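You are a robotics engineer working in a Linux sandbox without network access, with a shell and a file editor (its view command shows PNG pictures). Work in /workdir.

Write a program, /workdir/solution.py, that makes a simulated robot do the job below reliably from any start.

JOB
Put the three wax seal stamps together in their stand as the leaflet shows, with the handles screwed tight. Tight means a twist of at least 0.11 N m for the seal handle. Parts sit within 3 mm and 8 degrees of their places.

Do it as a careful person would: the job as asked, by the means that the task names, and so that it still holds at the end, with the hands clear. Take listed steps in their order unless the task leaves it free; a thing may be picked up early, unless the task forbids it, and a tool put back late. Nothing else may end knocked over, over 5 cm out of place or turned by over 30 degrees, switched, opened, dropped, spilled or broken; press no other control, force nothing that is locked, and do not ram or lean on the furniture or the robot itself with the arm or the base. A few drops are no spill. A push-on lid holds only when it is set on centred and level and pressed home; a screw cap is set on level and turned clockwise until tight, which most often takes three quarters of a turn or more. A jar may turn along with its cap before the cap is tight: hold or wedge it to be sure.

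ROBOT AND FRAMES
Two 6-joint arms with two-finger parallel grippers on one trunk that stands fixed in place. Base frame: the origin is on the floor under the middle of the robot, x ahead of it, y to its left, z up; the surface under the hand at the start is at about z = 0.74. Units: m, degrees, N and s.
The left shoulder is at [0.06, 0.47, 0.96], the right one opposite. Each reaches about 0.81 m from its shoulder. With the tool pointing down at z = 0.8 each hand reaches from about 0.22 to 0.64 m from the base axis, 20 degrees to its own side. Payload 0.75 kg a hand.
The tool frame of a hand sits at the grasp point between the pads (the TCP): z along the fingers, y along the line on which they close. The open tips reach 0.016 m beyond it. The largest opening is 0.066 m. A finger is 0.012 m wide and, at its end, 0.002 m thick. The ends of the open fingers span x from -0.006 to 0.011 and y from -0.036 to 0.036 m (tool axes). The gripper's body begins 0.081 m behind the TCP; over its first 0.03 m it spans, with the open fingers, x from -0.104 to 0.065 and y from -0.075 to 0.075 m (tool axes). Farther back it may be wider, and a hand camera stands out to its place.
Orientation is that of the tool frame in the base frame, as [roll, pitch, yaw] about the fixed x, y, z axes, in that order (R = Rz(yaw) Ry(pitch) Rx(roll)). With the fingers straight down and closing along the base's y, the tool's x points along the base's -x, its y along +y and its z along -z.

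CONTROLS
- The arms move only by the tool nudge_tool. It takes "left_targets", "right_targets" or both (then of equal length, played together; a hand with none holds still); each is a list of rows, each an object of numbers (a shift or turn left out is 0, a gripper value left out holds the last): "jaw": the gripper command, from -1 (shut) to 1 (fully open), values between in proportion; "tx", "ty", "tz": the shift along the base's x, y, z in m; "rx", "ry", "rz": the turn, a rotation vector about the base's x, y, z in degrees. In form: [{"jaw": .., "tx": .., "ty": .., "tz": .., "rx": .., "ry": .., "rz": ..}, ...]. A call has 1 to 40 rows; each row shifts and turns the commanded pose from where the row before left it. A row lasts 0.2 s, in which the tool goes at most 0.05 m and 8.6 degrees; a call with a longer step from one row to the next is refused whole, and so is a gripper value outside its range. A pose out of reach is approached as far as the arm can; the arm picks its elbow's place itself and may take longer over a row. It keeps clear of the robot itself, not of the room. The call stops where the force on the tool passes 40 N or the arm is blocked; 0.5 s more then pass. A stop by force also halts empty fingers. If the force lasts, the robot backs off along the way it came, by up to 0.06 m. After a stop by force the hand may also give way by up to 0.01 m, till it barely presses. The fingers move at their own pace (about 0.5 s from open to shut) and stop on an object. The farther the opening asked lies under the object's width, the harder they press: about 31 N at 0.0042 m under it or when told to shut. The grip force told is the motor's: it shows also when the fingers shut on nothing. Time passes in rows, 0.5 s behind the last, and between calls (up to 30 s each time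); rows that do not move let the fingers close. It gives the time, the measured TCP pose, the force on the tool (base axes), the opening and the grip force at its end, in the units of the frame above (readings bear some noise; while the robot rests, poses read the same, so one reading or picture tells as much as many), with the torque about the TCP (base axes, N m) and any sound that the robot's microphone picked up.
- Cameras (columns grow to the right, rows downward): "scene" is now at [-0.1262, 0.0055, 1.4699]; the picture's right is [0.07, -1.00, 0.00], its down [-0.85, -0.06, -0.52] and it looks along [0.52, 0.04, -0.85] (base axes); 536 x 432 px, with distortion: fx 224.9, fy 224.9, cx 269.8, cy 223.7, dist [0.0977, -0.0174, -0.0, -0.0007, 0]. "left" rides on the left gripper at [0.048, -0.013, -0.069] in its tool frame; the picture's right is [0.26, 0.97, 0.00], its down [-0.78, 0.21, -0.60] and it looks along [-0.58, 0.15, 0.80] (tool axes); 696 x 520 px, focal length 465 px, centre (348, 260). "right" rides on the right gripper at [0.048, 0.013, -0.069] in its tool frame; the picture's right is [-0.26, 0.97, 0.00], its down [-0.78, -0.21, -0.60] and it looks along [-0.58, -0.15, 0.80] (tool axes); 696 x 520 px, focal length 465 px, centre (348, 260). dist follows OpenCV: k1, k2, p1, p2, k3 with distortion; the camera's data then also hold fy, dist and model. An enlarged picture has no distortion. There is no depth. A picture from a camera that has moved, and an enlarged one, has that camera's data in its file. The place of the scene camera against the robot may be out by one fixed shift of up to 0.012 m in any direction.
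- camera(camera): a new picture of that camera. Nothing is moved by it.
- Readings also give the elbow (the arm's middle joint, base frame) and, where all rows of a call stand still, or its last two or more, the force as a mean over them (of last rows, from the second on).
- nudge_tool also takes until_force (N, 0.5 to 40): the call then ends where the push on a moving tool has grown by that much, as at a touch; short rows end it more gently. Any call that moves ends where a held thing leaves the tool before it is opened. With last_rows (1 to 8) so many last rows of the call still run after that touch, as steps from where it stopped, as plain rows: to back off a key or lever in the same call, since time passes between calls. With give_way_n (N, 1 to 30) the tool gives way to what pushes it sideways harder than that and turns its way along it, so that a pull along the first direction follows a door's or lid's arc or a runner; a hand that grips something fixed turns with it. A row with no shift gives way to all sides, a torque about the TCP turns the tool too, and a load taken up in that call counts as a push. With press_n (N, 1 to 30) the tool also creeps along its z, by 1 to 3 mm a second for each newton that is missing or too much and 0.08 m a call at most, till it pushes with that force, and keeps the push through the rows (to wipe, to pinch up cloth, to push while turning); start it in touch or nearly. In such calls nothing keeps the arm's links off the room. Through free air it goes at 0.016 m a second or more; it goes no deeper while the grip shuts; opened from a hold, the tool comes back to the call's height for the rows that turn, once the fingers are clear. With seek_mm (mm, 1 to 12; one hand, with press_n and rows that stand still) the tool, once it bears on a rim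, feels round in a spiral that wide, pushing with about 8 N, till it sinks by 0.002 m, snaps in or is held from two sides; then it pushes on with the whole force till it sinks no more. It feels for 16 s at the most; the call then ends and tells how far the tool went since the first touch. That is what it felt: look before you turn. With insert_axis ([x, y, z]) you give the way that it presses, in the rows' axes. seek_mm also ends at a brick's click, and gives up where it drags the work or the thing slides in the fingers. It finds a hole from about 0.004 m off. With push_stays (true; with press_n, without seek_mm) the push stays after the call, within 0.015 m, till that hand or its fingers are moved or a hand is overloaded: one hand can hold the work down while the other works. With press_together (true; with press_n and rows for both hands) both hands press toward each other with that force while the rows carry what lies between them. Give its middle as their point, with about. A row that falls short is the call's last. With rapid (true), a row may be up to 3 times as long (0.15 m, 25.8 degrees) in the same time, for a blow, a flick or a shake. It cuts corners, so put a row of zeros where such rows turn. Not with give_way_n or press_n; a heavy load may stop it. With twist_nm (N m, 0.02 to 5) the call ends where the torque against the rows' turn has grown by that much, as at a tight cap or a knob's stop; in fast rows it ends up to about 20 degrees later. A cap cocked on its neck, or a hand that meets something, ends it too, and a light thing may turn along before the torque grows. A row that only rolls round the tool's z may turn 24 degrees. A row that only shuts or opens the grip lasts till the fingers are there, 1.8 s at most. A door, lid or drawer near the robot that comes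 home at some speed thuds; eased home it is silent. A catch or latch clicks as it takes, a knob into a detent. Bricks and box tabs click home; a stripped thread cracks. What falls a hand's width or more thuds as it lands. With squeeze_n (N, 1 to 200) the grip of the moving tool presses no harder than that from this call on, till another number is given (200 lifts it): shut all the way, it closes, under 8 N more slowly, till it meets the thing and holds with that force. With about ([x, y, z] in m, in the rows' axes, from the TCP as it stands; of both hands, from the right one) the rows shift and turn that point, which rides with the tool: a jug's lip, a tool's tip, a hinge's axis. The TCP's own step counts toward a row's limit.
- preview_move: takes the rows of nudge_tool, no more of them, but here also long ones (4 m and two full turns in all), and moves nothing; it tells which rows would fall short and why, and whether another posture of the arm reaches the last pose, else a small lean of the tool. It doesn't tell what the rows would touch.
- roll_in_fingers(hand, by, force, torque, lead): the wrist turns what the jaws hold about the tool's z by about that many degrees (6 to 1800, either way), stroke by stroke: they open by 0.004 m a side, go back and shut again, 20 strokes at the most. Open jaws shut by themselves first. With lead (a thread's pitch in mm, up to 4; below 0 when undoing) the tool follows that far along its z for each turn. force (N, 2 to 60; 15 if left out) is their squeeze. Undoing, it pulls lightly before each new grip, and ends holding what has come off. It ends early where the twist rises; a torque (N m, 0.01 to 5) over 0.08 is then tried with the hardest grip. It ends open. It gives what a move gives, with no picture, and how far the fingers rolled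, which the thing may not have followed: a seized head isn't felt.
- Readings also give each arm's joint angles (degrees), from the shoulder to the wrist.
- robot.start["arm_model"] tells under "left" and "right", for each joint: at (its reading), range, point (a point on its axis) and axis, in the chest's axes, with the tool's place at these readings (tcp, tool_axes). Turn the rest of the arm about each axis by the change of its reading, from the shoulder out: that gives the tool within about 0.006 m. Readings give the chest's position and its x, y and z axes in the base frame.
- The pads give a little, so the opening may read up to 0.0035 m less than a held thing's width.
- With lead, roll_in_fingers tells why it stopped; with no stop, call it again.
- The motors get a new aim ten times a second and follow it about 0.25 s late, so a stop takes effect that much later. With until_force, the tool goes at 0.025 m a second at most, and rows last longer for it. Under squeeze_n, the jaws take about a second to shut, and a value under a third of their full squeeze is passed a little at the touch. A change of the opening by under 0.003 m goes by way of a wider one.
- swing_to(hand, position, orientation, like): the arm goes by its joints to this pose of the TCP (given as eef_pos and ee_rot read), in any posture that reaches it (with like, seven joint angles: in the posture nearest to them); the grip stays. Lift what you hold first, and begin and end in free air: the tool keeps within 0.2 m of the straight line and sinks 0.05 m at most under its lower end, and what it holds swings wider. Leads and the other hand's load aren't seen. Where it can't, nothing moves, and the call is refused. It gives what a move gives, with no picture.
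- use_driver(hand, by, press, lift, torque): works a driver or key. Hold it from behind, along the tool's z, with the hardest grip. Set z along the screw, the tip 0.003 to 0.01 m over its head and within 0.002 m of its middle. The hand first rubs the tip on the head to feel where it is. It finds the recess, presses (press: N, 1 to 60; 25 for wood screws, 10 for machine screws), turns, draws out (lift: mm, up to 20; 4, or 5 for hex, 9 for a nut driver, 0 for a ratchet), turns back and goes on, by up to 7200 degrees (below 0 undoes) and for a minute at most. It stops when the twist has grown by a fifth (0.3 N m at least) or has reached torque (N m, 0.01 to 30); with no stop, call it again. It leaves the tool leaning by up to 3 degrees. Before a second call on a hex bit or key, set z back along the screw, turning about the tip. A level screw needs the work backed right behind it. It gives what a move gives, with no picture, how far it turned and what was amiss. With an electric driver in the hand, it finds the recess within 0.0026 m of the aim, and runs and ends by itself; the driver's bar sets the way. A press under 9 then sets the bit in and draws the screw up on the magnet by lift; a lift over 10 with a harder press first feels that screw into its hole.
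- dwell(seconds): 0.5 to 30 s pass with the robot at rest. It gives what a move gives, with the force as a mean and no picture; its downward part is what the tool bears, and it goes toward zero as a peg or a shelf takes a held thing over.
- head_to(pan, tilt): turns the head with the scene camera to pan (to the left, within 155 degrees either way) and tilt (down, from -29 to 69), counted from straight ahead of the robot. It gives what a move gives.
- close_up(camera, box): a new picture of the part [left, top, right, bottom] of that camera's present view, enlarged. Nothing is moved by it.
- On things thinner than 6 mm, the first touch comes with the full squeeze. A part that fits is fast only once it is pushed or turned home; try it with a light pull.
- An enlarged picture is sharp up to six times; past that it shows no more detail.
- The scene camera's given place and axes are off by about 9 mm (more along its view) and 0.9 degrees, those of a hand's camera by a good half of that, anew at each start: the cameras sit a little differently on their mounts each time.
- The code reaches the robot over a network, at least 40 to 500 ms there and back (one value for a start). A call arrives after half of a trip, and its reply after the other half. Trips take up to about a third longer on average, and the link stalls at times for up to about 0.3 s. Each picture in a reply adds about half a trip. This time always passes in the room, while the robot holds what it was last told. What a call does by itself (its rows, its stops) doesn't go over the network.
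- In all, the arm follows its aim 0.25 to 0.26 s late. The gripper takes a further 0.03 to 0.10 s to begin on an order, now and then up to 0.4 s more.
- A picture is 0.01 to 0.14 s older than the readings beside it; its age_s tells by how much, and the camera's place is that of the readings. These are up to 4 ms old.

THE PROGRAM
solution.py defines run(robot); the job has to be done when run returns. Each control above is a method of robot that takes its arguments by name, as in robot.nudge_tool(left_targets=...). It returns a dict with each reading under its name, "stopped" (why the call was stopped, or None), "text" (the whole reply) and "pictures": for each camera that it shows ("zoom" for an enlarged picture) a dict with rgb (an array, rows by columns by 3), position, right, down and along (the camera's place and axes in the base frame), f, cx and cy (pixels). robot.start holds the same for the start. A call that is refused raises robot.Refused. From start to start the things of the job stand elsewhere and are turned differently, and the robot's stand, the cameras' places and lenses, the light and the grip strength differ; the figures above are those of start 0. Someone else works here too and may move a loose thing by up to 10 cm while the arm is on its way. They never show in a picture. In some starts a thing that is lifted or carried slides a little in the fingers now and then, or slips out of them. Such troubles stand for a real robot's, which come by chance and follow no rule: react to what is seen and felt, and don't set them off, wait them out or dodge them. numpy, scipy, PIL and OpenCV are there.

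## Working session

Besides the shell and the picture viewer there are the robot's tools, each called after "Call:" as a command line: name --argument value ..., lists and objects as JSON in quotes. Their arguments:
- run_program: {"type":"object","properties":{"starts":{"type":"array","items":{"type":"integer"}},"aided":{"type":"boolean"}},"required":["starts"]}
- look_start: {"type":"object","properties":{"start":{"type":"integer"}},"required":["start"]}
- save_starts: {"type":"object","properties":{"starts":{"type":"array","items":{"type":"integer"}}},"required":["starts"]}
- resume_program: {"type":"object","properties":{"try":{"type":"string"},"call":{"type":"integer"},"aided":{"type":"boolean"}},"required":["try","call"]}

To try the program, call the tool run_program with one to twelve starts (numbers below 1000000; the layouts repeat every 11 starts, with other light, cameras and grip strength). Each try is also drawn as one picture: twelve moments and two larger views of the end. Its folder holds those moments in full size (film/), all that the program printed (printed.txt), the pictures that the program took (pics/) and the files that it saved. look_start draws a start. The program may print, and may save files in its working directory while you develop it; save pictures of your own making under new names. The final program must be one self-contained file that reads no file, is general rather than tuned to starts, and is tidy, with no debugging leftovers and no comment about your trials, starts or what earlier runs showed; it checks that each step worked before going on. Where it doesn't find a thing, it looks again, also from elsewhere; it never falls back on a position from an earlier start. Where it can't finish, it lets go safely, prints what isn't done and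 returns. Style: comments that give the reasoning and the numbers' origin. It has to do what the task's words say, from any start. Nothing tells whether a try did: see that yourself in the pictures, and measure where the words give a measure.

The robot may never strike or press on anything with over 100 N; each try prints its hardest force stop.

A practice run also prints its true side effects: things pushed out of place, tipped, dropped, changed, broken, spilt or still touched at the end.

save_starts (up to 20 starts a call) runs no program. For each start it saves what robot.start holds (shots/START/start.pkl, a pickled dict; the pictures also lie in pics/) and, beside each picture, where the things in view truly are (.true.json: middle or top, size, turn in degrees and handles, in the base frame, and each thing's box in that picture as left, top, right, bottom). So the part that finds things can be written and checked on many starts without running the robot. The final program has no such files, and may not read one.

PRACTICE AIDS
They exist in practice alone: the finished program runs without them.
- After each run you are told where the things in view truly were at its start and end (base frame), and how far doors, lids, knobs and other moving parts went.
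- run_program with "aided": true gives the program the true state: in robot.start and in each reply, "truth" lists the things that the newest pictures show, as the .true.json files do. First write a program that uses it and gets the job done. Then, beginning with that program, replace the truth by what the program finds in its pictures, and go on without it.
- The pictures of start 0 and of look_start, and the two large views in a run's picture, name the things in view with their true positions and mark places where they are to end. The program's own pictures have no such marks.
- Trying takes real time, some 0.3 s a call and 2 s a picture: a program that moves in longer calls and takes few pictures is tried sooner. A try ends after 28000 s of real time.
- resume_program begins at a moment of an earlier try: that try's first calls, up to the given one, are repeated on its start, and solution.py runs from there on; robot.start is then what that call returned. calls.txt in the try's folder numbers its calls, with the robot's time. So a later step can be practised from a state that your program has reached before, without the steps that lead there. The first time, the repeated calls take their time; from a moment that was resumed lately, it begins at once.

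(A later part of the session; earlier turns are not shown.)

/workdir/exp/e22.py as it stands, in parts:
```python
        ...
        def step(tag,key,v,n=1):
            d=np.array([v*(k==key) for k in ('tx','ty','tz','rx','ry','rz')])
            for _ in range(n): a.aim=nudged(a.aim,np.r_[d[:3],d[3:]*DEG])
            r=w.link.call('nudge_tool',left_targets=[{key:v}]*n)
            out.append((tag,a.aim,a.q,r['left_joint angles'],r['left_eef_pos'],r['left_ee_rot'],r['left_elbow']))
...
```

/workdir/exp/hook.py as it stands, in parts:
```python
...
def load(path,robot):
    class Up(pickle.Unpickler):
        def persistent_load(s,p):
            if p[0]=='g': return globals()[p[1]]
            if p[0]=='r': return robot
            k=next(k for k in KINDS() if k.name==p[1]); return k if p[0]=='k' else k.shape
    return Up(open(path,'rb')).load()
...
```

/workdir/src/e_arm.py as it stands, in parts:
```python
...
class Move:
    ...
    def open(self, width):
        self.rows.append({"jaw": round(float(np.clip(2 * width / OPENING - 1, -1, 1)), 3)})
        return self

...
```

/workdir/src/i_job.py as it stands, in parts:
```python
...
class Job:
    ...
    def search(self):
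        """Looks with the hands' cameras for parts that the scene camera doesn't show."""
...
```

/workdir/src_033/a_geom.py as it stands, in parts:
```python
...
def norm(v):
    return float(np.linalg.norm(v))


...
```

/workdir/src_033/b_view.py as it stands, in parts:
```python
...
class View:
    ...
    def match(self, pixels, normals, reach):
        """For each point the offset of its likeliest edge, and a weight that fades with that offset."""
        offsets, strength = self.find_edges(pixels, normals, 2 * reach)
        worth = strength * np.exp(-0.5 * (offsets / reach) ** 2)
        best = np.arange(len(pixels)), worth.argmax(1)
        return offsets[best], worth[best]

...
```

```bash
cd /workdir && python3 - <<'E'
import glob,re,numpy as np,pickle
np.set_printoptions(precision=2,linewidth=200,suppress=True)
for d in sorted(glob.glob('runs/035_*')):
    L=pickle.load(open(d+'/log.pkl','rb'))
    G={'left':[],'right':[]}
    for n,kw,r,_,s in L:
        if n=='nudge_tool' and 'squeeze_n' in kw:
            a='left' if 'left_targets' in kw else 'right'
            if len(kw[a+'_targets'])>5: G[a].append((r[a+'_grip_force'],r[a+'_gripper_width']*1e3))
    out=[];cur=[]
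    for l in open(d+'/dbg.txt'):
        m=re.search(r'stroke (\d+) \[(.*?)\] (\w+) \(\[.*\], (.*)\)',l)
        if m:
            cur.append((float(m[1]),float(m[2]) if m[2].strip() else np.nan,float(m[4])))
            if m[3]=='True':
                c=np.array(cur); mv=(-np.diff(c[:,2]))%360; mv[mv>300]=0; step=np.diff(c[:,0]); t=c[1:,1]
                free=mv>0.9*step; stuck=mv<10
                out.append('%.2f(n%d)'%(t[stuck].mean()-np.median(t[free]),stuck.sum())); cur=[]
    print(d[5:],{a:np.median(g,0) for a,g in G.items() if g},out)
E
```

```text
035_start77 {'left': array([19.55, 26.5 ]), 'right': array([19.4, 26.5])} ['0.25(n2)', '0.19(n2)', '0.10(n6)']
035_start78 {'left': array([26. , 26.3]), 'right': array([26.1, 26.3])} ['0.33(n1)', '0.21(n2)', '0.29(n2)']
035_start79 {'left': array([23. , 26.2]), 'right': array([23. , 26.2])} ['0.13(n7)', '0.26(n2)', '0.21(n2)']
035_start80 {'left': array([22.5, 26.2]), 'right': array([23.05, 26.2 ])} ['0.21(n1)', '0.13(n2)', '0.23(n2)']
035_start81 {'left': array([19.3, 26.2]), 'right': array([19.2, 26.4])} ['0.13(n5)', '0.33(n2)', '0.17(n2)']
035_start82 {'left': array([22.35, 26.4 ]), 'right': array([22.7, 26.4])} ['0.24(n2)', '0.22(n2)', '0.21(n2)']
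035_start83 {'left': array([19.6, 26.5]), 'right': array([19.4, 26.5])} ['0.21(n2)', '0.20(n2)', '0.18(n2)']
035_start84 {'left': array([21. , 26.4]), 'right': array([21. , 26.4])} ['0.28(n2)', '0.16(n2)', '0.25(n2)']
035_start85 {'left': array([21.1, 26.4]), 'right': array([21.1, 26.2])} ['0.23(n2)', '0.30(n2)', '0.18(n2)']
035_start86 {'left': array([19.4, 26.3]), 'right': array([19.2, 26.6])} ['0.31(n2)', '0.18(n2)', '0.25(n2)']
035_start87 {'right': array([19.4, 26.3])} ['0.18(n2)', '0.08(n4)', '0.16(n2)']
```

```bash
cd /workdir && cat > /tmp/tw.py <<'E'
import glob,re,sys,numpy as np,pickle
np.set_printoptions(precision=2,linewidth=200,suppress=True)
rows=[]
for d in sorted(sum((glob.glob('runs/%s*'%p) for p in sys.argv[1:]),[])):
    L=pickle.load(open(d+'/log.pkl','rb'))
    lines=open(d+'/dbg.txt').read().split('\n')
    cur=[]; y0=None
    for l in lines:
        m=re.match(r'\[(\d+) .*lower -> .*truth \((\[.*?\])',l)
        if m and eval(m[2])[2]>.83:
            c=eval(m[2]); t=min((t for t in L[int(m[1])-1][2]['truth'] if t['name']=='seal handle'),key=lambda t:np.linalg.norm(np.array(t['centre'])-c)); y0=t['yaw']
        m=re.search(r'\[(\d+) .*stroke (\d+) \[(.*?)\] (\w+) \((\[.*\]), (.*)\)',l)
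        if m:
            cur.append((float(m[2]),float(m[3]) if m[3].strip() else np.nan,float(m[6]),int(m[1])))
            if m[4]=='True':
                c=np.array(cur); yy=np.r_[y0,c[:,2]]; mv=(-np.diff(yy))%360; mv[mv>300]-=360; step=np.diff(np.r_[0,c[:,0]]); t=c[:,1]
                free=mv>0.9*step; stuck=mv<10; free[0]=False
                n,kw,r,_,_=L[int(c[-1,3])-2]; a='left' if 'left_targets' in kw else 'right'
                rows.append((r[a+'_grip_force'],np.nanmean(t[stuck])-np.median(t[free]),mv.sum()))
                print(d[5:],a[0],'grip %.0f rise %.2f total %.0f'%rows[-1],'free %.2f'%np.median(t[free]),'last',mv[-stuck.sum()-1:],'step',step[-1].round(), 'ee',r[a+'_ee_rot']); cur=[]
print(np.corrcoef(np.array(rows).T))
E
python3 /tmp/tw.py 035_
```

```text
035_start77 l grip 0 rise 0.25 total 1471 free 0.25 last [22.  1.  1.] step 105.0 ee [-172.0, 36.9, -164.3]
035_start77 l grip 18 rise 0.19 total 1468 free 0.20 last [57.  0.  1.] step 120.0 ee [-178.3, 33.9, 90.3]
035_start77 r grip 20 rise 0.10 total 1471 free 0.26 last [30.  1.  0.  1.  1.  0.  1.] step 112.0 ee [179.3, 41.7, 167.2]
035_start78 l grip 26 rise 0.33 total 1473 free 0.20 last [17.  1.] step 105.0 ee [176.4, 42.2, 81.2]
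035_start78 l grip 26 rise 0.21 total 1473 free 0.16 last [61.  3.  1.] step 120.0 ee [177.2, 32.2, 81.3]
035_start78 r grip 26 rise 0.29 total 1472 free 0.28 last [33.  1.  1.] step 113.0 ee [177.2, 38.2, 162.4]
035_start79 l grip 23 rise 0.13 total 1479 free 0.18 last [37.  1.  0.  1.  1.  0.  1.  0.] step 90.0 ee [177.3, 36.3, 86.0]
035_start79 l grip 23 rise 0.26 total 1474 free 0.18 last [62.  1.  1.] step 120.0 ee [178.6, 31.1, 79.6]
035_start79 r grip 0 rise 0.21 total 1474 free 0.28 last [27.  1.  1.] step 105.0 ee [176.7, 40.9, -95.3]
035_start80 r grip 22 rise 0.21 total 1473 free 0.20 last [11.  0.] step 75.0 ee [-179.0, 44.8, -177.1]
035_start80 l grip 25 rise 0.13 total 1470 free 0.23 last [72.  7.  1.] step 82.0 ee [-177.6, 51.0, 99.2]
035_start80 r grip 22 rise 0.23 total 1470 free 0.21 last [26.  1.  0.] step 98.0 ee [-179.4, 39.4, 168.2]
035_start81 l grip 19 rise 0.13 total 1474 free 0.25 last [39.  1.  0.  1.  0.  1.] step 90.0 ee [179.1, 39.9, 87.5]
035_start81 l grip 20 rise 0.33 total 1470 free 0.23 last [65.  1.  1.] step 120.0 ee [-179.9, 35.1, 81.3]
035_start81 r grip 0 rise 0.17 total 1468 free 0.29 last [10.  1.  0.] step 105.0 ee [177.5, 38.2, -92.4]
035_start82 l grip 0 rise 0.24 total 1475 free 0.31 last [26.  1.  1.] step 105.0 ee [-178.8, 41.4, -170.4]
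035_start82 l grip 21 rise 0.22 total 1471 free 0.26 last [67.  1.  1.] step 120.0 ee [179.7, 38.9, 75.5]
035_start82 r grip 22 rise 0.21 total 1468 free 0.29 last [106.   9.   2.] step 105.0 ee [-178.0, 41.6, 168.0]
035_start83 l grip 0 rise 0.21 total 1470 free 0.26 last [18.  6.  0.] step 105.0 ee [-171.6, 39.9, -163.7]
035_start83 l grip 18 rise 0.20 total 1465 free 0.23 last [59.  1.  1.] step 120.0 ee [-178.7, 30.4, 83.8]
035_start83 r grip 18 rise 0.18 total 1468 free 0.27 last [24.  1.  1.] step 113.0 ee [-179.8, 42.8, 168.1]
035_start84 r grip 21 rise 0.28 total 1472 free 0.23 last [29.  1.  1.] step 98.0 ee [179.5, 37.1, 171.3]
035_start84 l grip 0 rise 0.16 total 1469 free 0.19 last [52.  2.  1.] step 105.0 ee [-179.6, 42.1, -174.6]
035_start84 r grip 21 rise 0.25 total 1467 free 0.18 last [54.  1.  1.] step 120.0 ee [-180.0, 26.7, 156.6]
035_start85 l grip 22 rise 0.23 total 1470 free 0.20 last [62.  8.  1.] step 68.0 ee [178.5, 47.7, 101.7]
035_start85 l grip 21 rise 0.30 total 1469 free 0.24 last [27.  1.  1.] step 90.0 ee [179.4, 42.5, 95.2]
035_start85 r grip 21 rise 0.18 total 1466 free 0.22 last [70.  5.  0.] step 83.0 ee [178.1, 44.3, 172.8]
035_start86 l grip 20 rise 0.31 total 1472 free 0.23 last [39.  1.  2.] step 90.0 ee [-179.8, 40.5, 90.1]
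035_start86 l grip 19 rise 0.18 total 1470 free 0.22 last [55.  4.  1.] step 120.0 ee [179.6, 35.7, 82.1]
035_start86 r grip 21 rise 0.25 total 1470 free 0.24 last [27.  1.  0.] step 98.0 ee [-177.1, 39.2, 171.9]
035_start87 r grip 18 rise 0.18 total 1472 free 0.24 last [63.  1.  0.] step 120.0 ee [178.1, 36.8, 153.3]
035_start87 r grip 19 rise 0.08 total 1467 free 0.20 last [72.  1.  1.  0.  1.] step 83.0 ee [179.1, 36.3, 175.8]
035_start87 r grip 20 rise 0.16 total 1466 free 0.12 last [65.  1.  1.] step 120.0 ee [-179.4, 17.2, 146.3]
[[ 1.    0.12 -0.  ]
 [ 0.12  1.    0.14]
 [-0.    0.14  1.  ]]
```

```bash
cd /workdir && ls && wc -l src/*.py && cat mk.sh
```

```text
cases
dbg.txt
exp
mk.sh
pics
runs
shots
solution.py
src
src_020
src_024
src_028
src_033
src_v2
start0
tools
   235 src/a_geom.py
   212 src/b_view.py
   146 src/c_things.py
    77 src/d_belief.py
   270 src/e_arm.py
   199 src/f_world.py
   176 src/g_find.py
   317 src/h_plan.py
   588 src/i_job.py
  2220 total
#!/bin/bash
cat src/*.py exp/hook.py "$@" > solution.py
```

```bash
cd /workdir && cat src/*.py > solution.py && python3 -m py_compile solution.py && awk 'length>120' solution.py | wc -l && (python3 -m pyflakes solution.py 2>&1 | head) ; grep -n -i -E "trial|start [0-9]|earlier run|debug|open\(|pickle|imwrite|\.save|truth|practice|tried|seen in|measured" solution.py
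```

```text
0
python3.13: No module named pyflakes
328:        """Along each normal: the offsets tried, and the strength (0 to 1) of the edges found at them."""
451:# Sizes are in mm, measured in enlarged pictures. Each thing's frame stands in the middle of its
927:    def open(self, width):
932:        return self.open(0)
1038:            Move(arm).open(width).run()
1655:    seen, *tried = (np.exp(-0.5 * np.sum((places - point) ** 2, 1) / MM ** 2) for point in [0, *misses])
1656:    return np.r_[places[np.argmax(seen * np.prod([1 - near / 2 for near in tried], 0))], 0]
1701:        Move(arm).press(0).open(opening).run()
1713:                    Move(arm).open(OPENING).run()
1878:        Move(arm).open(opening).run()
1978:        Move(arm).open(opening).run()
2092:            Move(arm).open(opening).press(0).through(arc[-2::-1]).wait(1).run()
2166:                Move(arm).open(arm.width + SPARE / 2).run()
```

```bash
cd /workdir && sed -n 1,480p solution.py
```

```text
"""Puts the three wax seal stamps together in their stand: the dies, then the collars, then the handles.

The parts fit within half a millimetre, while the arms and cameras lie centimetres off their readings.
So nothing is taken from the readings alone:

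- Models of the things are fitted to the edges in the pictures (Shape, View, Search).
- Each fit goes into one Kalman filter, which holds the things' places and the robot's own errors (Belief, World).
- The arms' aim leads each joint by what its friction takes (Arm, Move).
- Each grip is chosen with what has to follow in mind: reach, room, and standing up a part that lies (Room, Plan).
- Each step is checked in a picture. After trouble the hands get clear and the scene is searched anew (Job).

Lengths are in m and angles in radians, except where a comment says mm or degrees.
"""

import itertools

import cv2
import numpy as np
from scipy.spatial.transform import Rotation

MM = 0.001
DEG = np.pi / 180
UP = np.array([0.0, 0.0, 1.0])


# ---------------------------------------------------------------- poses (4x4 matrices, or arrays of them)

def rot(vector):
    """Rotation matrix of a rotation vector (radians)."""
    return cv2.Rodrigues(np.asarray(vector, float))[0]


def rotvec(R):
    return Rotation.from_matrix(R[:3, :3]).as_rotvec()


def turn_about(axis, angle):
    """Rotation matrices about x, y or z (0, 1, 2), one for each angle given."""
    i, j = (axis + 1) % 3, (axis + 2) % 3
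    R = np.zeros(np.shape(angle) + (3, 3))
    R[..., axis, axis] = 1
    R[..., i, i] = R[..., j, j] = np.cos(angle)
    R[..., j, i], R[..., i, j] = np.sin(angle), -np.sin(angle)
    return R


def ry(angle):
    return turn_about(1, angle)


def rz(angle):
    return turn_about(2, angle)


def pose(R=np.eye(3), p=(0, 0, 0)):
    T = np.zeros(np.broadcast_shapes(np.shape(R)[:-2], np.shape(p)[:-1]) + (4, 4))
    T[..., :3, :3], T[..., :3, 3], T[..., 3, 3] = R, p, 1
    return T


def inv(T):
    return pose(T[:3, :3].T, -T[:3, :3].T @ T[:3, 3])


def apply(T, points):
    return np.asarray(points) @ T[:3, :3].T + T[:3, 3]


def shifted(T, d):
    return pose(T[..., :3, :3], T[..., :3, 3] + d)


def backed(T, distance):
    """T drawn back along its own z."""
    return shifted(T, -distance * T[..., :3, 2])


def nudged(T, d):
    """T shifted by d[:3] and turned about its own origin by d[3:], both in the outer frame."""
    return pose(rot(d[3:]) @ T[:3, :3], T[:3, 3] + d[:3])


def change(T, T0):
    """The d for which nudged(T0, d) is T."""
    return np.r_[T[:3, 3] - T0[:3, 3], rotvec(T[:3, :3] @ T0[:3, :3].T)]


def wrap(a, period=2 * np.pi):
    return (a + period / 2) % period - period / 2


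def unit(v):
    return v / (np.linalg.norm(v, axis=-1, keepdims=True) + 1e-12)


def norm(v):
    return float(np.linalg.norm(v))


def heading(v):
    return float(np.arctan2(v[1], v[0]))


def lean_of(T):
    """Angle between a pose's z axis and the vertical."""
    return float(np.arccos(np.clip(T[2, 2], -1, 1)))


# ---------------------------------------------------------------- shapes

def circle(radius, n=32):
    a = 2 * np.pi * np.arange(n) / n
    return radius * np.c_[np.cos(a), np.sin(a)]


def rectangle(length, width):
    return np.array([[1, -1], [1, 1], [-1, 1], [-1, -1]]) * [length / 2, width / 2]


def ring(polygon, z):
    return np.c_[polygon, np.full(len(polygon), z)]


class Shape:
    """A body made of convex blocks, with lines drawn on them; it tells which edges an eye sees."""

    def __init__(self):
        self.points = np.zeros((0, 3))
        self.planes = np.zeros((0, 4))      # outward normal and offset of each face
        self.edges = np.zeros((0, 4), int)  # two points, two faces
        self.crease = np.zeros(0, bool)     # seen also where it isn't on the outline
        self.owner = np.zeros(0, int)       # the block that an edge belongs to
        self.mouth = np.zeros(0, int)       # the pocket that it lies in, or -1
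        self.blocks, self.mouths = [], []

    def _add(self, points, edges, crease, mouth=-1):
        edges = np.array(edges) + [len(self.points), len(self.points), 0, 0]
        self.points = np.vstack([self.points, points])
        self.edges = np.vstack([self.edges, edges])
        self.crease = np.r_[self.crease, crease].astype(bool)
        self.owner = np.r_[self.owner, np.full(len(edges), len(self.blocks) - 1)]
        self.mouth = np.r_[self.mouth, np.full(len(edges), mouth)]

    def block(self, rings, creases=True):
        """Adds the convex skin over rings of equally many points, given counter-clockwise from below up."""
        rings = np.array(rings)
        m, n = rings.shape[:2]
        after = np.roll(rings, -1, axis=1)
        normals = unit(np.cross(after[1:] - rings[:-1], rings[1:] - after[:-1])).reshape(-1, 3)
        ends = [sign * unit(np.cross(rings[k], after[k]).sum(0)) for k, sign in ((0, -1), (-1, 1))]
        normals = np.vstack([normals, ends])
        offsets = np.sum(normals * np.vstack([rings[:-1].reshape(-1, 3), rings[0, 0], rings[-1, 0]]), 1)
        first, bottom, top = len(self.planes), (m - 1) * n, (m - 1) * n + 1
        edges = []
        for k, i in itertools.product(range(m), range(n)):
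            edges.append((k * n + i, k * n + (i + 1) % n,
                          (k - 1) * n + i if k else bottom, k * n + i if k < m - 1 else top))
            if k < m - 1:
                edges.append((k * n + i, (k + 1) * n + i, k * n + (i - 1) % n, k * n + i))
        edges = np.array(edges)
        sharp = np.sum(normals[edges[:, 2]] * normals[edges[:, 3]], 1) < np.cos(40 * DEG)
        self.planes = np.vstack([self.planes, np.c_[normals, offsets]])
        self.blocks.append((slice(first, len(self.planes)), slice(len(self.points), len(self.points) + m * n)))
        self._add(rings.reshape(-1, 3), edges + [0, 0, first, first], sharp & creases)
        return self

    def turned(self, profile, creases=True):
        """Adds a round block from (radius, height) pairs in mm."""
        return self.block([ring(circle(r * MM), z * MM) for r, z in profile], creases)

    def _face(self, normal):
        faces = self.blocks[-1][0]
        return faces.start + int(np.argmax(self.planes[faces, :3] @ normal))

    def mark(self, loop, normal):
        """Draws a closed line on the last block's face with that normal."""
        n, face = len(loop), self._face(normal)
        self._add(loop, [(i, (i + 1) % n, face, face) for i in range(n)], np.ones(n))
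        return self

    def sink(self, mouth, throat, floor):
        """Sinks a pocket into the last block's top. Its lead-in is shaded almost like the top, so the
        mouth counts as an edge only where it hides what lies behind."""
        n, top, first = len(mouth), self._face(UP), len(self.planes)
        for upper, lower in ((mouth, throat), (throat, floor)):
            normals = unit(np.cross(np.roll(upper, -1, 0) - upper, lower - upper))
            self.planes = np.vstack([self.planes, np.c_[normals, np.sum(normals * upper, 1)]])
        self.mouths.append((mouth, throat))
        i = np.arange(n)
        lead, wall, line = first + i, first + n + i, np.c_[i, (i + 1) % n]
        self._add(mouth, np.c_[line, np.full(n, top), lead], np.zeros(n))
        self._add(throat, np.c_[line, lead, lead], np.ones(n), len(self.mouths) - 1)
        self._add(floor, np.c_[line, wall, wall], np.ones(n), len(self.mouths) - 1)
        return self

    def hides(self, points, eye, owner=None):
        """Which of the points lie behind a block, other than their own, as seen from the eye."""
        hidden = np.zeros(len(points), bool)
        for k, (faces, _) in enumerate(self.blocks):
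            normals, offsets = self.planes[faces, :3], self.planes[faces, 3]
            here = points @ normals.T - offsets + 0.05 * MM
            there = normals @ eye - offsets
            cross = here / np.where(np.abs(here - there) < 1e-12, 1e-12, here - there)
            enter = np.where(here > 0, np.where(there > 0, 2.0, cross), 0.0).max(1)
            leave = np.where((here <= 0) & (there > 0), cross, 1.0).min(1)
            hidden |= (enter < leave) & (True if owner is None else owner != k)
        return hidden

    def seen_edges(self, eye, step):
        """Points about every `step` along the edges in sight: edge numbers and fractions along them."""
        facing = (self.planes[:, :3] @ eye - self.planes[:, 3]) / norm(eye)
        a, b = facing[self.edges[:, 2]], facing[self.edges[:, 3]]
        # On a face that is seen nearly edge on, a crease can't be told from the outline beside it.
        ids = np.flatnonzero(((a > 0) != (b > 0)) | (self.crease & (np.minimum(a, b) > 0.08)))
        start, end = self.points[self.edges[ids, 0]], self.points[self.edges[ids, 1]]
        length = np.linalg.norm(np.cross(end - start, unit(start - eye)), axis=1) + 1e-9
        total = np.cumsum(length)
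        s = np.arange(step / 2, total[-1], step)
        k = np.searchsorted(total, s)
        ids, along = ids[k], 1 - (total[k] - s) / length[k]
        points = start[k] + along[:, None] * (end[k] - start[k])
        keep = ~self.hides(points, eye, self.owner[ids])
        for number, rims in enumerate(self.mouths):
            i = np.flatnonzero(self.mouth[ids] == number)
            for rim in rims:
                t = (rim[0, 2] - points[i, 2]) / (eye[2] - points[i, 2])
                at = (points[i] + t[:, None] * (eye - points[i]))[:, None, :2] - rim[:, :2]
                side = (np.roll(rim, -1, 0) - rim)[:, :2]
                keep[i] &= (side[:, 0] * at[..., 1] - side[:, 1] * at[..., 0] > -1e-9).all(1)
        return ids[keep], along[keep]

    def on_edges(self, ids, along):
        """The points and directions that seen_edges names."""
        start, end = self.points[self.edges[ids, 0]], self.points[self.edges[ids, 1]]
        return start + along[:, None] * (end - start), unit(end - start)


# ---------------------------------------------------------------- fitting shapes to pictures

UNSEEN = 40   # of 255, what a hidden stretch of outline scores: about as much as chance gives one in sight
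BORDER = 240  # pixels round the edge maps, for outlines that slide out of the picture


class View:
    """One picture with its colour gradients. Poses that it is given are in the camera's frame."""

    def __init__(self, picture):
        self.rgb = np.ascontiguousarray(picture["rgb"][..., :3])
        self.height, self.width = self.rgb.shape[:2]
        self.f = picture["f"]
        self.centre = np.array([picture["cx"], picture["cy"]]) - 0.5   # to array indices
        axes = np.array([picture["right"], picture["down"], picture["along"]]).T
        self.told = pose(Rotation.from_matrix(axes).as_matrix(), picture["position"])
        # Logarithms make an edge on the dark stand count like one on the bright board. The two
        # colour channels are blind to shadows, so they weigh more.
        r, g, b = np.moveaxis(np.log(self.rgb.astype(np.float32) + 24), 2, 0)
        self.tone = np.dstack([cv2.GaussianBlur((r + 2 * g + b) / 4, (0, 0), 1.0),
                               cv2.GaussianBlur(1.5 * (r - g), (0, 0), 1.4),
                               cv2.GaussianBlur(1.2 * ((r + g) / 2 - b), (0, 0), 1.4)])
        self.gx = cv2.Scharr(self.tone, -1, 1, 0, scale=1 / 32)
        self.gy = cv2.Scharr(self.tone, -1, 0, 1, scale=1 / 32)
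        # An edge has to stand out from the grain, which the median gradient measures.
        grain = np.median(np.sqrt((self.gx[::4, ::4] ** 2 + self.gy[::4, ::4] ** 2).sum(2)))
        self.faint = max(0.008, 2.0 * float(grain))
        self.free = np.ones((self.height, self.width), np.uint8)
        self.free[:2] = self.free[-2:] = self.free[:, :2] = self.free[:, -2:] = 0
        if "covered" in picture:
            self.free &= cv2.erode(picture["covered"].astype(np.uint8), np.ones((7, 7)))
        self._maps = {}

    def tint(self, name):
        """From 0 to 1, how surely each pixel has that colour. Wood stays under 0.5 and 0.6 in the two
        colour channels, and a colour cast moves them by about 0.1."""
        red, yellow = self.tone[..., 1], self.tone[..., 2]
        excess = {"red": red - 0.55, "teal": -red - 0.25, "gold": np.minimum(yellow - 0.6, 0.9 - red)}[name]
        return np.clip(excess / 0.25, 0, 1)

    def gradient_products(self):
        pairs = (self.gx, self.gx), (self.gx, self.gy), (self.gy, self.gy)
        return [np.einsum("ijk,ijk->ij", a, b) for a, b in pairs]

    def roundness(self, radius):
        """High where edges of all directions lie within that radius, as at a small round thing."""
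        xx, xy, yy = self.gradient_products()
        total = xx + yy + (2 * self.faint) ** 2
        xx, xy, yy = (cv2.GaussianBlur(m / total, (0, 0), 0.7 * radius) for m in (xx, xy, yy))
        return (xx + yy) / 2 - np.hypot((xx - yy) / 2, xy)

    def project(self, points):
        return self.centre + self.f * points[..., :2] / np.maximum(points[..., 2:], 1e-3)

    def ray(self, pixel):
        return unit(np.r_[(np.asarray(pixel) - self.centre) / self.f, 1])

    def silhouette(self, shape, T, grow=0):
        mask = np.zeros((self.height, self.width), np.uint8)
        for _, points in shape.blocks:
            points = apply(T, shape.points[points])
            if points[:, 2].min() > 2 * MM:
                hull = cv2.convexHull(np.clip(self.project(points), -3e4, 3e4).astype(np.float32))
                cv2.fillConvexPoly(mask, np.round(hull * 4).astype(np.int32), 1, shift=2)
        if grow:
            kernel = cv2.getStructuringElement(cv2.MORPH_ELLIPSE, (2 * abs(grow) + 1,) * 2)
            mask = (cv2.dilate if grow > 0 else cv2.erode)(mask, kernel)
        return mask > 0

    def is_free(self, pixels):
        u, v = np.round(pixels).astype(int).T
        inside = (u >= 0) & (u < self.width) & (v >= 0) & (v < self.height)
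        return inside & (self.free[v.clip(0, self.height - 1), u.clip(0, self.width - 1)] > 0)

    def outline(self, shape, T, others=(), spacing=3.0, clip=True):
        """The shape's edges in sight: points in space, pixels, and the edges' normals in the picture."""
        eye = inv(T)[:3, 3]
        ids, along = shape.seen_edges(eye, spacing * max(norm(eye), 0.08) / self.f)
        points, tangents = shape.on_edges(ids, along)
        points, tangents = apply(T, points), tangents @ T[:3, :3].T
        pixels = self.project(points)
        keep = np.flatnonzero((points[:, 2] > 0.015) & (self.is_free(pixels) if clip else True))
        for other, where in others:
            back = inv(where)
            keep = keep[~other.hides(apply(back, points[keep]), back[:3, 3])]
        points, pixels = points[keep], pixels[keep]
        way = unit(self.project(points + 1e-4 * tangents[keep]) - pixels)
        return points, pixels, np.c_[way[:, 1], -way[:, 0]]

    def find_edges(self, pixels, normals, reach):
        """Along each normal: the offsets tried, and the strength (0 to 1) of the edges found at them."""
        s = np.arange(-np.ceil(reach) - 1, np.ceil(reach) + 1.1, 0.5 if reach < 6 else 1.0)
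        at = (pixels[:, None] + s[:, None] * normals[:, None]).astype(np.float32)
        gx, gy = (cv2.remap(g, at, None, cv2.INTER_LINEAR) for g in (self.gx, self.gy))
        nx, ny = normals[:, 0, None, None], normals[:, 1, None, None]
        across = np.linalg.norm(nx * gx + ny * gy, axis=2)
        clean = np.maximum(across - 1.5 * np.linalg.norm(ny * gx - nx * gy, axis=2), 0)[:, 1:-1]
        before, here, after = across[:, :-2], across[:, 1:-1], across[:, 2:]
        peak = (here > before) & (here >= after) & (cv2.remap(self.free, at, None, cv2.INTER_NEAREST)[:, 1:-1] > 0)
        bend = np.minimum(before - 2 * here + after, -1e-9)
        offsets = s[1:-1] + (s[1] - s[0]) * np.clip(0.5 * (before - after) / bend, -0.5, 0.5)
        strength = clean ** 2 / (clean ** 2 + self.faint ** 2) * (1 + clean / (clean + 0.05)) / 2
        return offsets, np.where(peak, strength, 0)

    def match(self, pixels, normals, reach):
        """For each point the offset of its likeliest edge, and a weight that fades with that offset."""
        offsets, strength = self.find_edges(pixels, normals, 2 * reach)
        worth = strength * np.exp(-0.5 * (offsets / reach) ** 2)
        best = np.arange(len(pixels)), worth.argmax(1)
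        return offsets[best], worth[best]

    def jacobian(self, points, normals, origin):
        """Pixels that edge points move along their normals, by shift and by turn about the origin."""
        z = points[:, 2:]
        by_shift = self.f / z * np.c_[normals, -np.sum(normals * points[:, :2], 1, keepdims=True) / z]
        return np.c_[by_shift, np.cross(points - origin, by_shift)]

    def edge_maps(self, blur):
        """For twelve directions, how well each pixel passes for an edge with that normal."""
        if blur not in self._maps:
            xx, xy, yy = self.gradient_products()
            kernel = cv2.getStructuringElement(cv2.MORPH_ELLIPSE, (2 * blur + 1,) * 2)
            maps = np.full((12, self.height + 2 * BORDER, self.width + 2 * BORDER), UNSEEN, np.uint8)
            for a, edges in zip(np.arange(12, dtype=np.float32) * np.pi / 12, maps[:, BORDER:-BORDER, BORDER:-BORDER]):
                across = np.maximum(np.cos(a) ** 2 * xx + np.sin(2 * a) * xy + np.sin(a) ** 2 * yy, 0)
                clean = np.maximum(np.sqrt(across) - 1.5 * np.sqrt(np.maximum(xx + yy - across, 0)), 0) ** 2
                clean /= clean + (1.5 * self.faint) ** 2
                clean = (cv2.dilate(clean, kernel) + cv2.GaussianBlur(clean, (0, 0), 0.7)) / 2
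                edges[:] = np.where(self.free > 0, 255 * clean, UNSEEN)
            self._maps[blur] = maps
        return self._maps[blur]

    def slide(self, shape, T, reach, others=(), blur=2, most=160):
        """Slides the shape's outline over the picture by up to `reach` pixels: best score, and its pose."""
        _, pixels, normals = self.outline(shape, T, others, clip=False)
        reach = int(min(reach, BORDER // 2))
        near = (np.abs(pixels - [self.width / 2, self.height / 2])
                < np.array([self.width, self.height]) / 2 + reach - 2).all(1)
        if near.sum() < 8:
            return 0.0, T
        take = np.flatnonzero(near)
        take = take[np.linspace(0, len(take) - 1, min(most, len(take))).astype(int)]
        maps = self.edge_maps(blur)
        bins = np.round(np.arctan2(normals[take, 1], normals[take, 0]) * 12 / np.pi).astype(int) % 12
        total = np.zeros((2 * reach + 1,) * 2, np.float32)
        for k, (u, v) in zip(bins, np.round(pixels[take]).astype(int) + BORDER - reach):
            total += maps[k, v:v + 2 * reach + 1, u:u + 2 * reach + 1]
        _, score, _, best = cv2.minMaxLoc(total)
        middle = pixels[take].mean(0)
        swing = rot(np.cross(self.ray(middle), self.ray(middle + best - reach)))
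        return score / 255 / len(take), pose(swing) @ T


def stitched(pictures):
    """One picture out of enlarged ones that a camera took from one place."""
    f = max(p["f"] for p in pictures)
    corners = np.array([(np.array([(0, 0), p["rgb"].shape[1::-1]]) - (p["cx"], p["cy"])) * f / p["f"]
                        for p in pictures])
    centre = -corners.min((0, 1))
    size = tuple(np.ceil(corners.max((0, 1)) + centre).astype(int).tolist())
    total = 0
    for picture, (u, v) in zip(pictures, corners[:, 0] + centre):
        scale = f / picture["f"]
        inward = [np.minimum(np.arange(n), np.arange(n)[::-1]) for n in picture["rgb"].shape[:2]]
        weight = np.minimum.outer(*inward).astype(np.float32)[..., None]   # fades the seams
        warp = np.array([[scale, 0, u + (scale - 1) / 2], [0, scale, v + (scale - 1) / 2]])
        total = total + cv2.warpAffine(np.dstack([picture["rgb"][..., :3] * weight, weight]), warp, size)
    rgb = (total[..., :3] / np.maximum(total[..., 3:], 1e-6)).round().astype(np.uint8)
    return dict(pictures[0], rgb=rgb, covered=total[..., 3] > 0, f=f, cx=centre[0], cy=centre[1])


class Fit:
    """A shape's pose T as fitted to edges, `count` points of them, of which the share `support` was found.

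    By the edges alone the pose lies `shift` off the expected one, with the covariance `doubt`.
    """

    def __init__(self, T, support=0.0, count=0, shift=np.zeros(6), doubt=np.eye(6)):
        self.T, self.support, self.count, self.shift, self.doubt = T, support, count, shift, doubt
        self.surprise = 0.0   # the squared shift, in standard deviations


def fit_pose(sights, T, prior, reaches=(6, 4, 3, 2, 1.5, 1.2, 1.2), others=(), expected=None):
    """Pulls shapes that share one pose onto the edges of views from one place; `sights` pairs them.

    `prior` is the information (6x6) that holds the pose near `expected`; `reaches` are in pixels.
    """
    expected = T if expected is None else expected
    for reach in reaches:
        rows = []
        for view, shape in sights:
            points, pixels, normals = view.outline(shape, T, others)
            if len(points) >= 8:
                offsets, weights = view.match(pixels, normals, reach)
                # Neighbouring points err alike, and bevels blur an edge by about 0.1 mm: a point
                # is worth much less than its own sharpness suggests.
                error = np.hypot(0.35, 0.1 * MM * view.f / points[:, 2]) * 4 * max(1, reach / 2)
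                rows.append(np.c_[view.jacobian(points, normals, T[:3, 3]), offsets, weights, error])
        if not rows:
            return Fit(T)
        rows = np.vstack(rows)
        J, offsets, weights, error = rows[:, :6], rows[:, 6], rows[:, 7], rows[:, 8]
        step = np.zeros(6)
        for _ in range(3):
            w = weights / error ** 2 / (1 + ((offsets - J @ step) / (0.6 * reach)) ** 2)
            information = J.T @ (w[:, None] * J)
            step = np.linalg.solve(information + prior, J.T @ (w * offsets) - prior @ change(T, expected))
        T = nudged(T, step)
    doubt = np.linalg.inv(information + np.eye(6))   # a metre or a radian, where the edges tell nothing
    return Fit(T, float(np.mean(weights)), len(weights), doubt @ (information + prior) @ change(T, expected), doubt)


# ---------------------------------------------------------------- the things of the job
# Sizes are in mm, measured in enlarged pictures. Each thing's frame stands in the middle of its
# underside, z up its axis. The stand's x points away from its label, that is, away from the robot.

TABLE = 0.74
BOARD_TOP, STAND_TOP, POCKET_FLOOR = 9 * MM, 22 * MM, 16 * MM
BOSS, STUD = 21 * MM, 42 * MM   # heights on a die: where the collar comes to rest, and the stud's tip
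COLLAR_LENGTH = 13 * MM


def hexagon(across_flats):
    return circle(across_flats / np.sqrt(3), 6) @ rz(np.pi / 2)[:2, :2].T


def grown(polygon, by):
    side = unit(np.roll(polygon, -1, 0) - polygon)
    after = np.c_[side[:, 1], -side[:, 0]]
    before = np.roll(after, 1, 0)
    return polygon + by * (after + before) / (1 + np.sum(after * before, 1))[:, None]


def slab(length, width, low, high, rounding=0, at=(0, 0)):
    """An obstacle: an upright prism with rounded corners, as its middle, half sizes and corner radius."""
    return np.array([*at, (low + high) / 2, length / 2, width / 2, (high - low) / 2, rounding]) * MM


def post(radius, low, high, at=(0, 0)):
    return slab(2 * radius, 2 * radius, low, high, radius, at)


class Kind:
```

```bash
cd /workdir && cp solution.py solution_final_a.py && md5sum solution.py && python3 - <<'E'
import ast,re
s=open('solution.py').read()
t=ast.parse(s)
names=set()
for n in ast.walk(t):
    if isinstance(n,(ast.FunctionDef,ast.ClassDef)): names.add(n.name)
for n in t.body:
    if isinstance(n,ast.Assign):
        for x in n.targets:
            for y in ast.walk(x):
                if isinstance(y,ast.Name): names.add(y.id)
print([n for n in names if len(re.findall(r'\b'+n+r'\b',s))<2])
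E
```

```text
6fc8385eb62a63d6d3685c6f51422518  solution.py
['__str__', '__getitem__']
```

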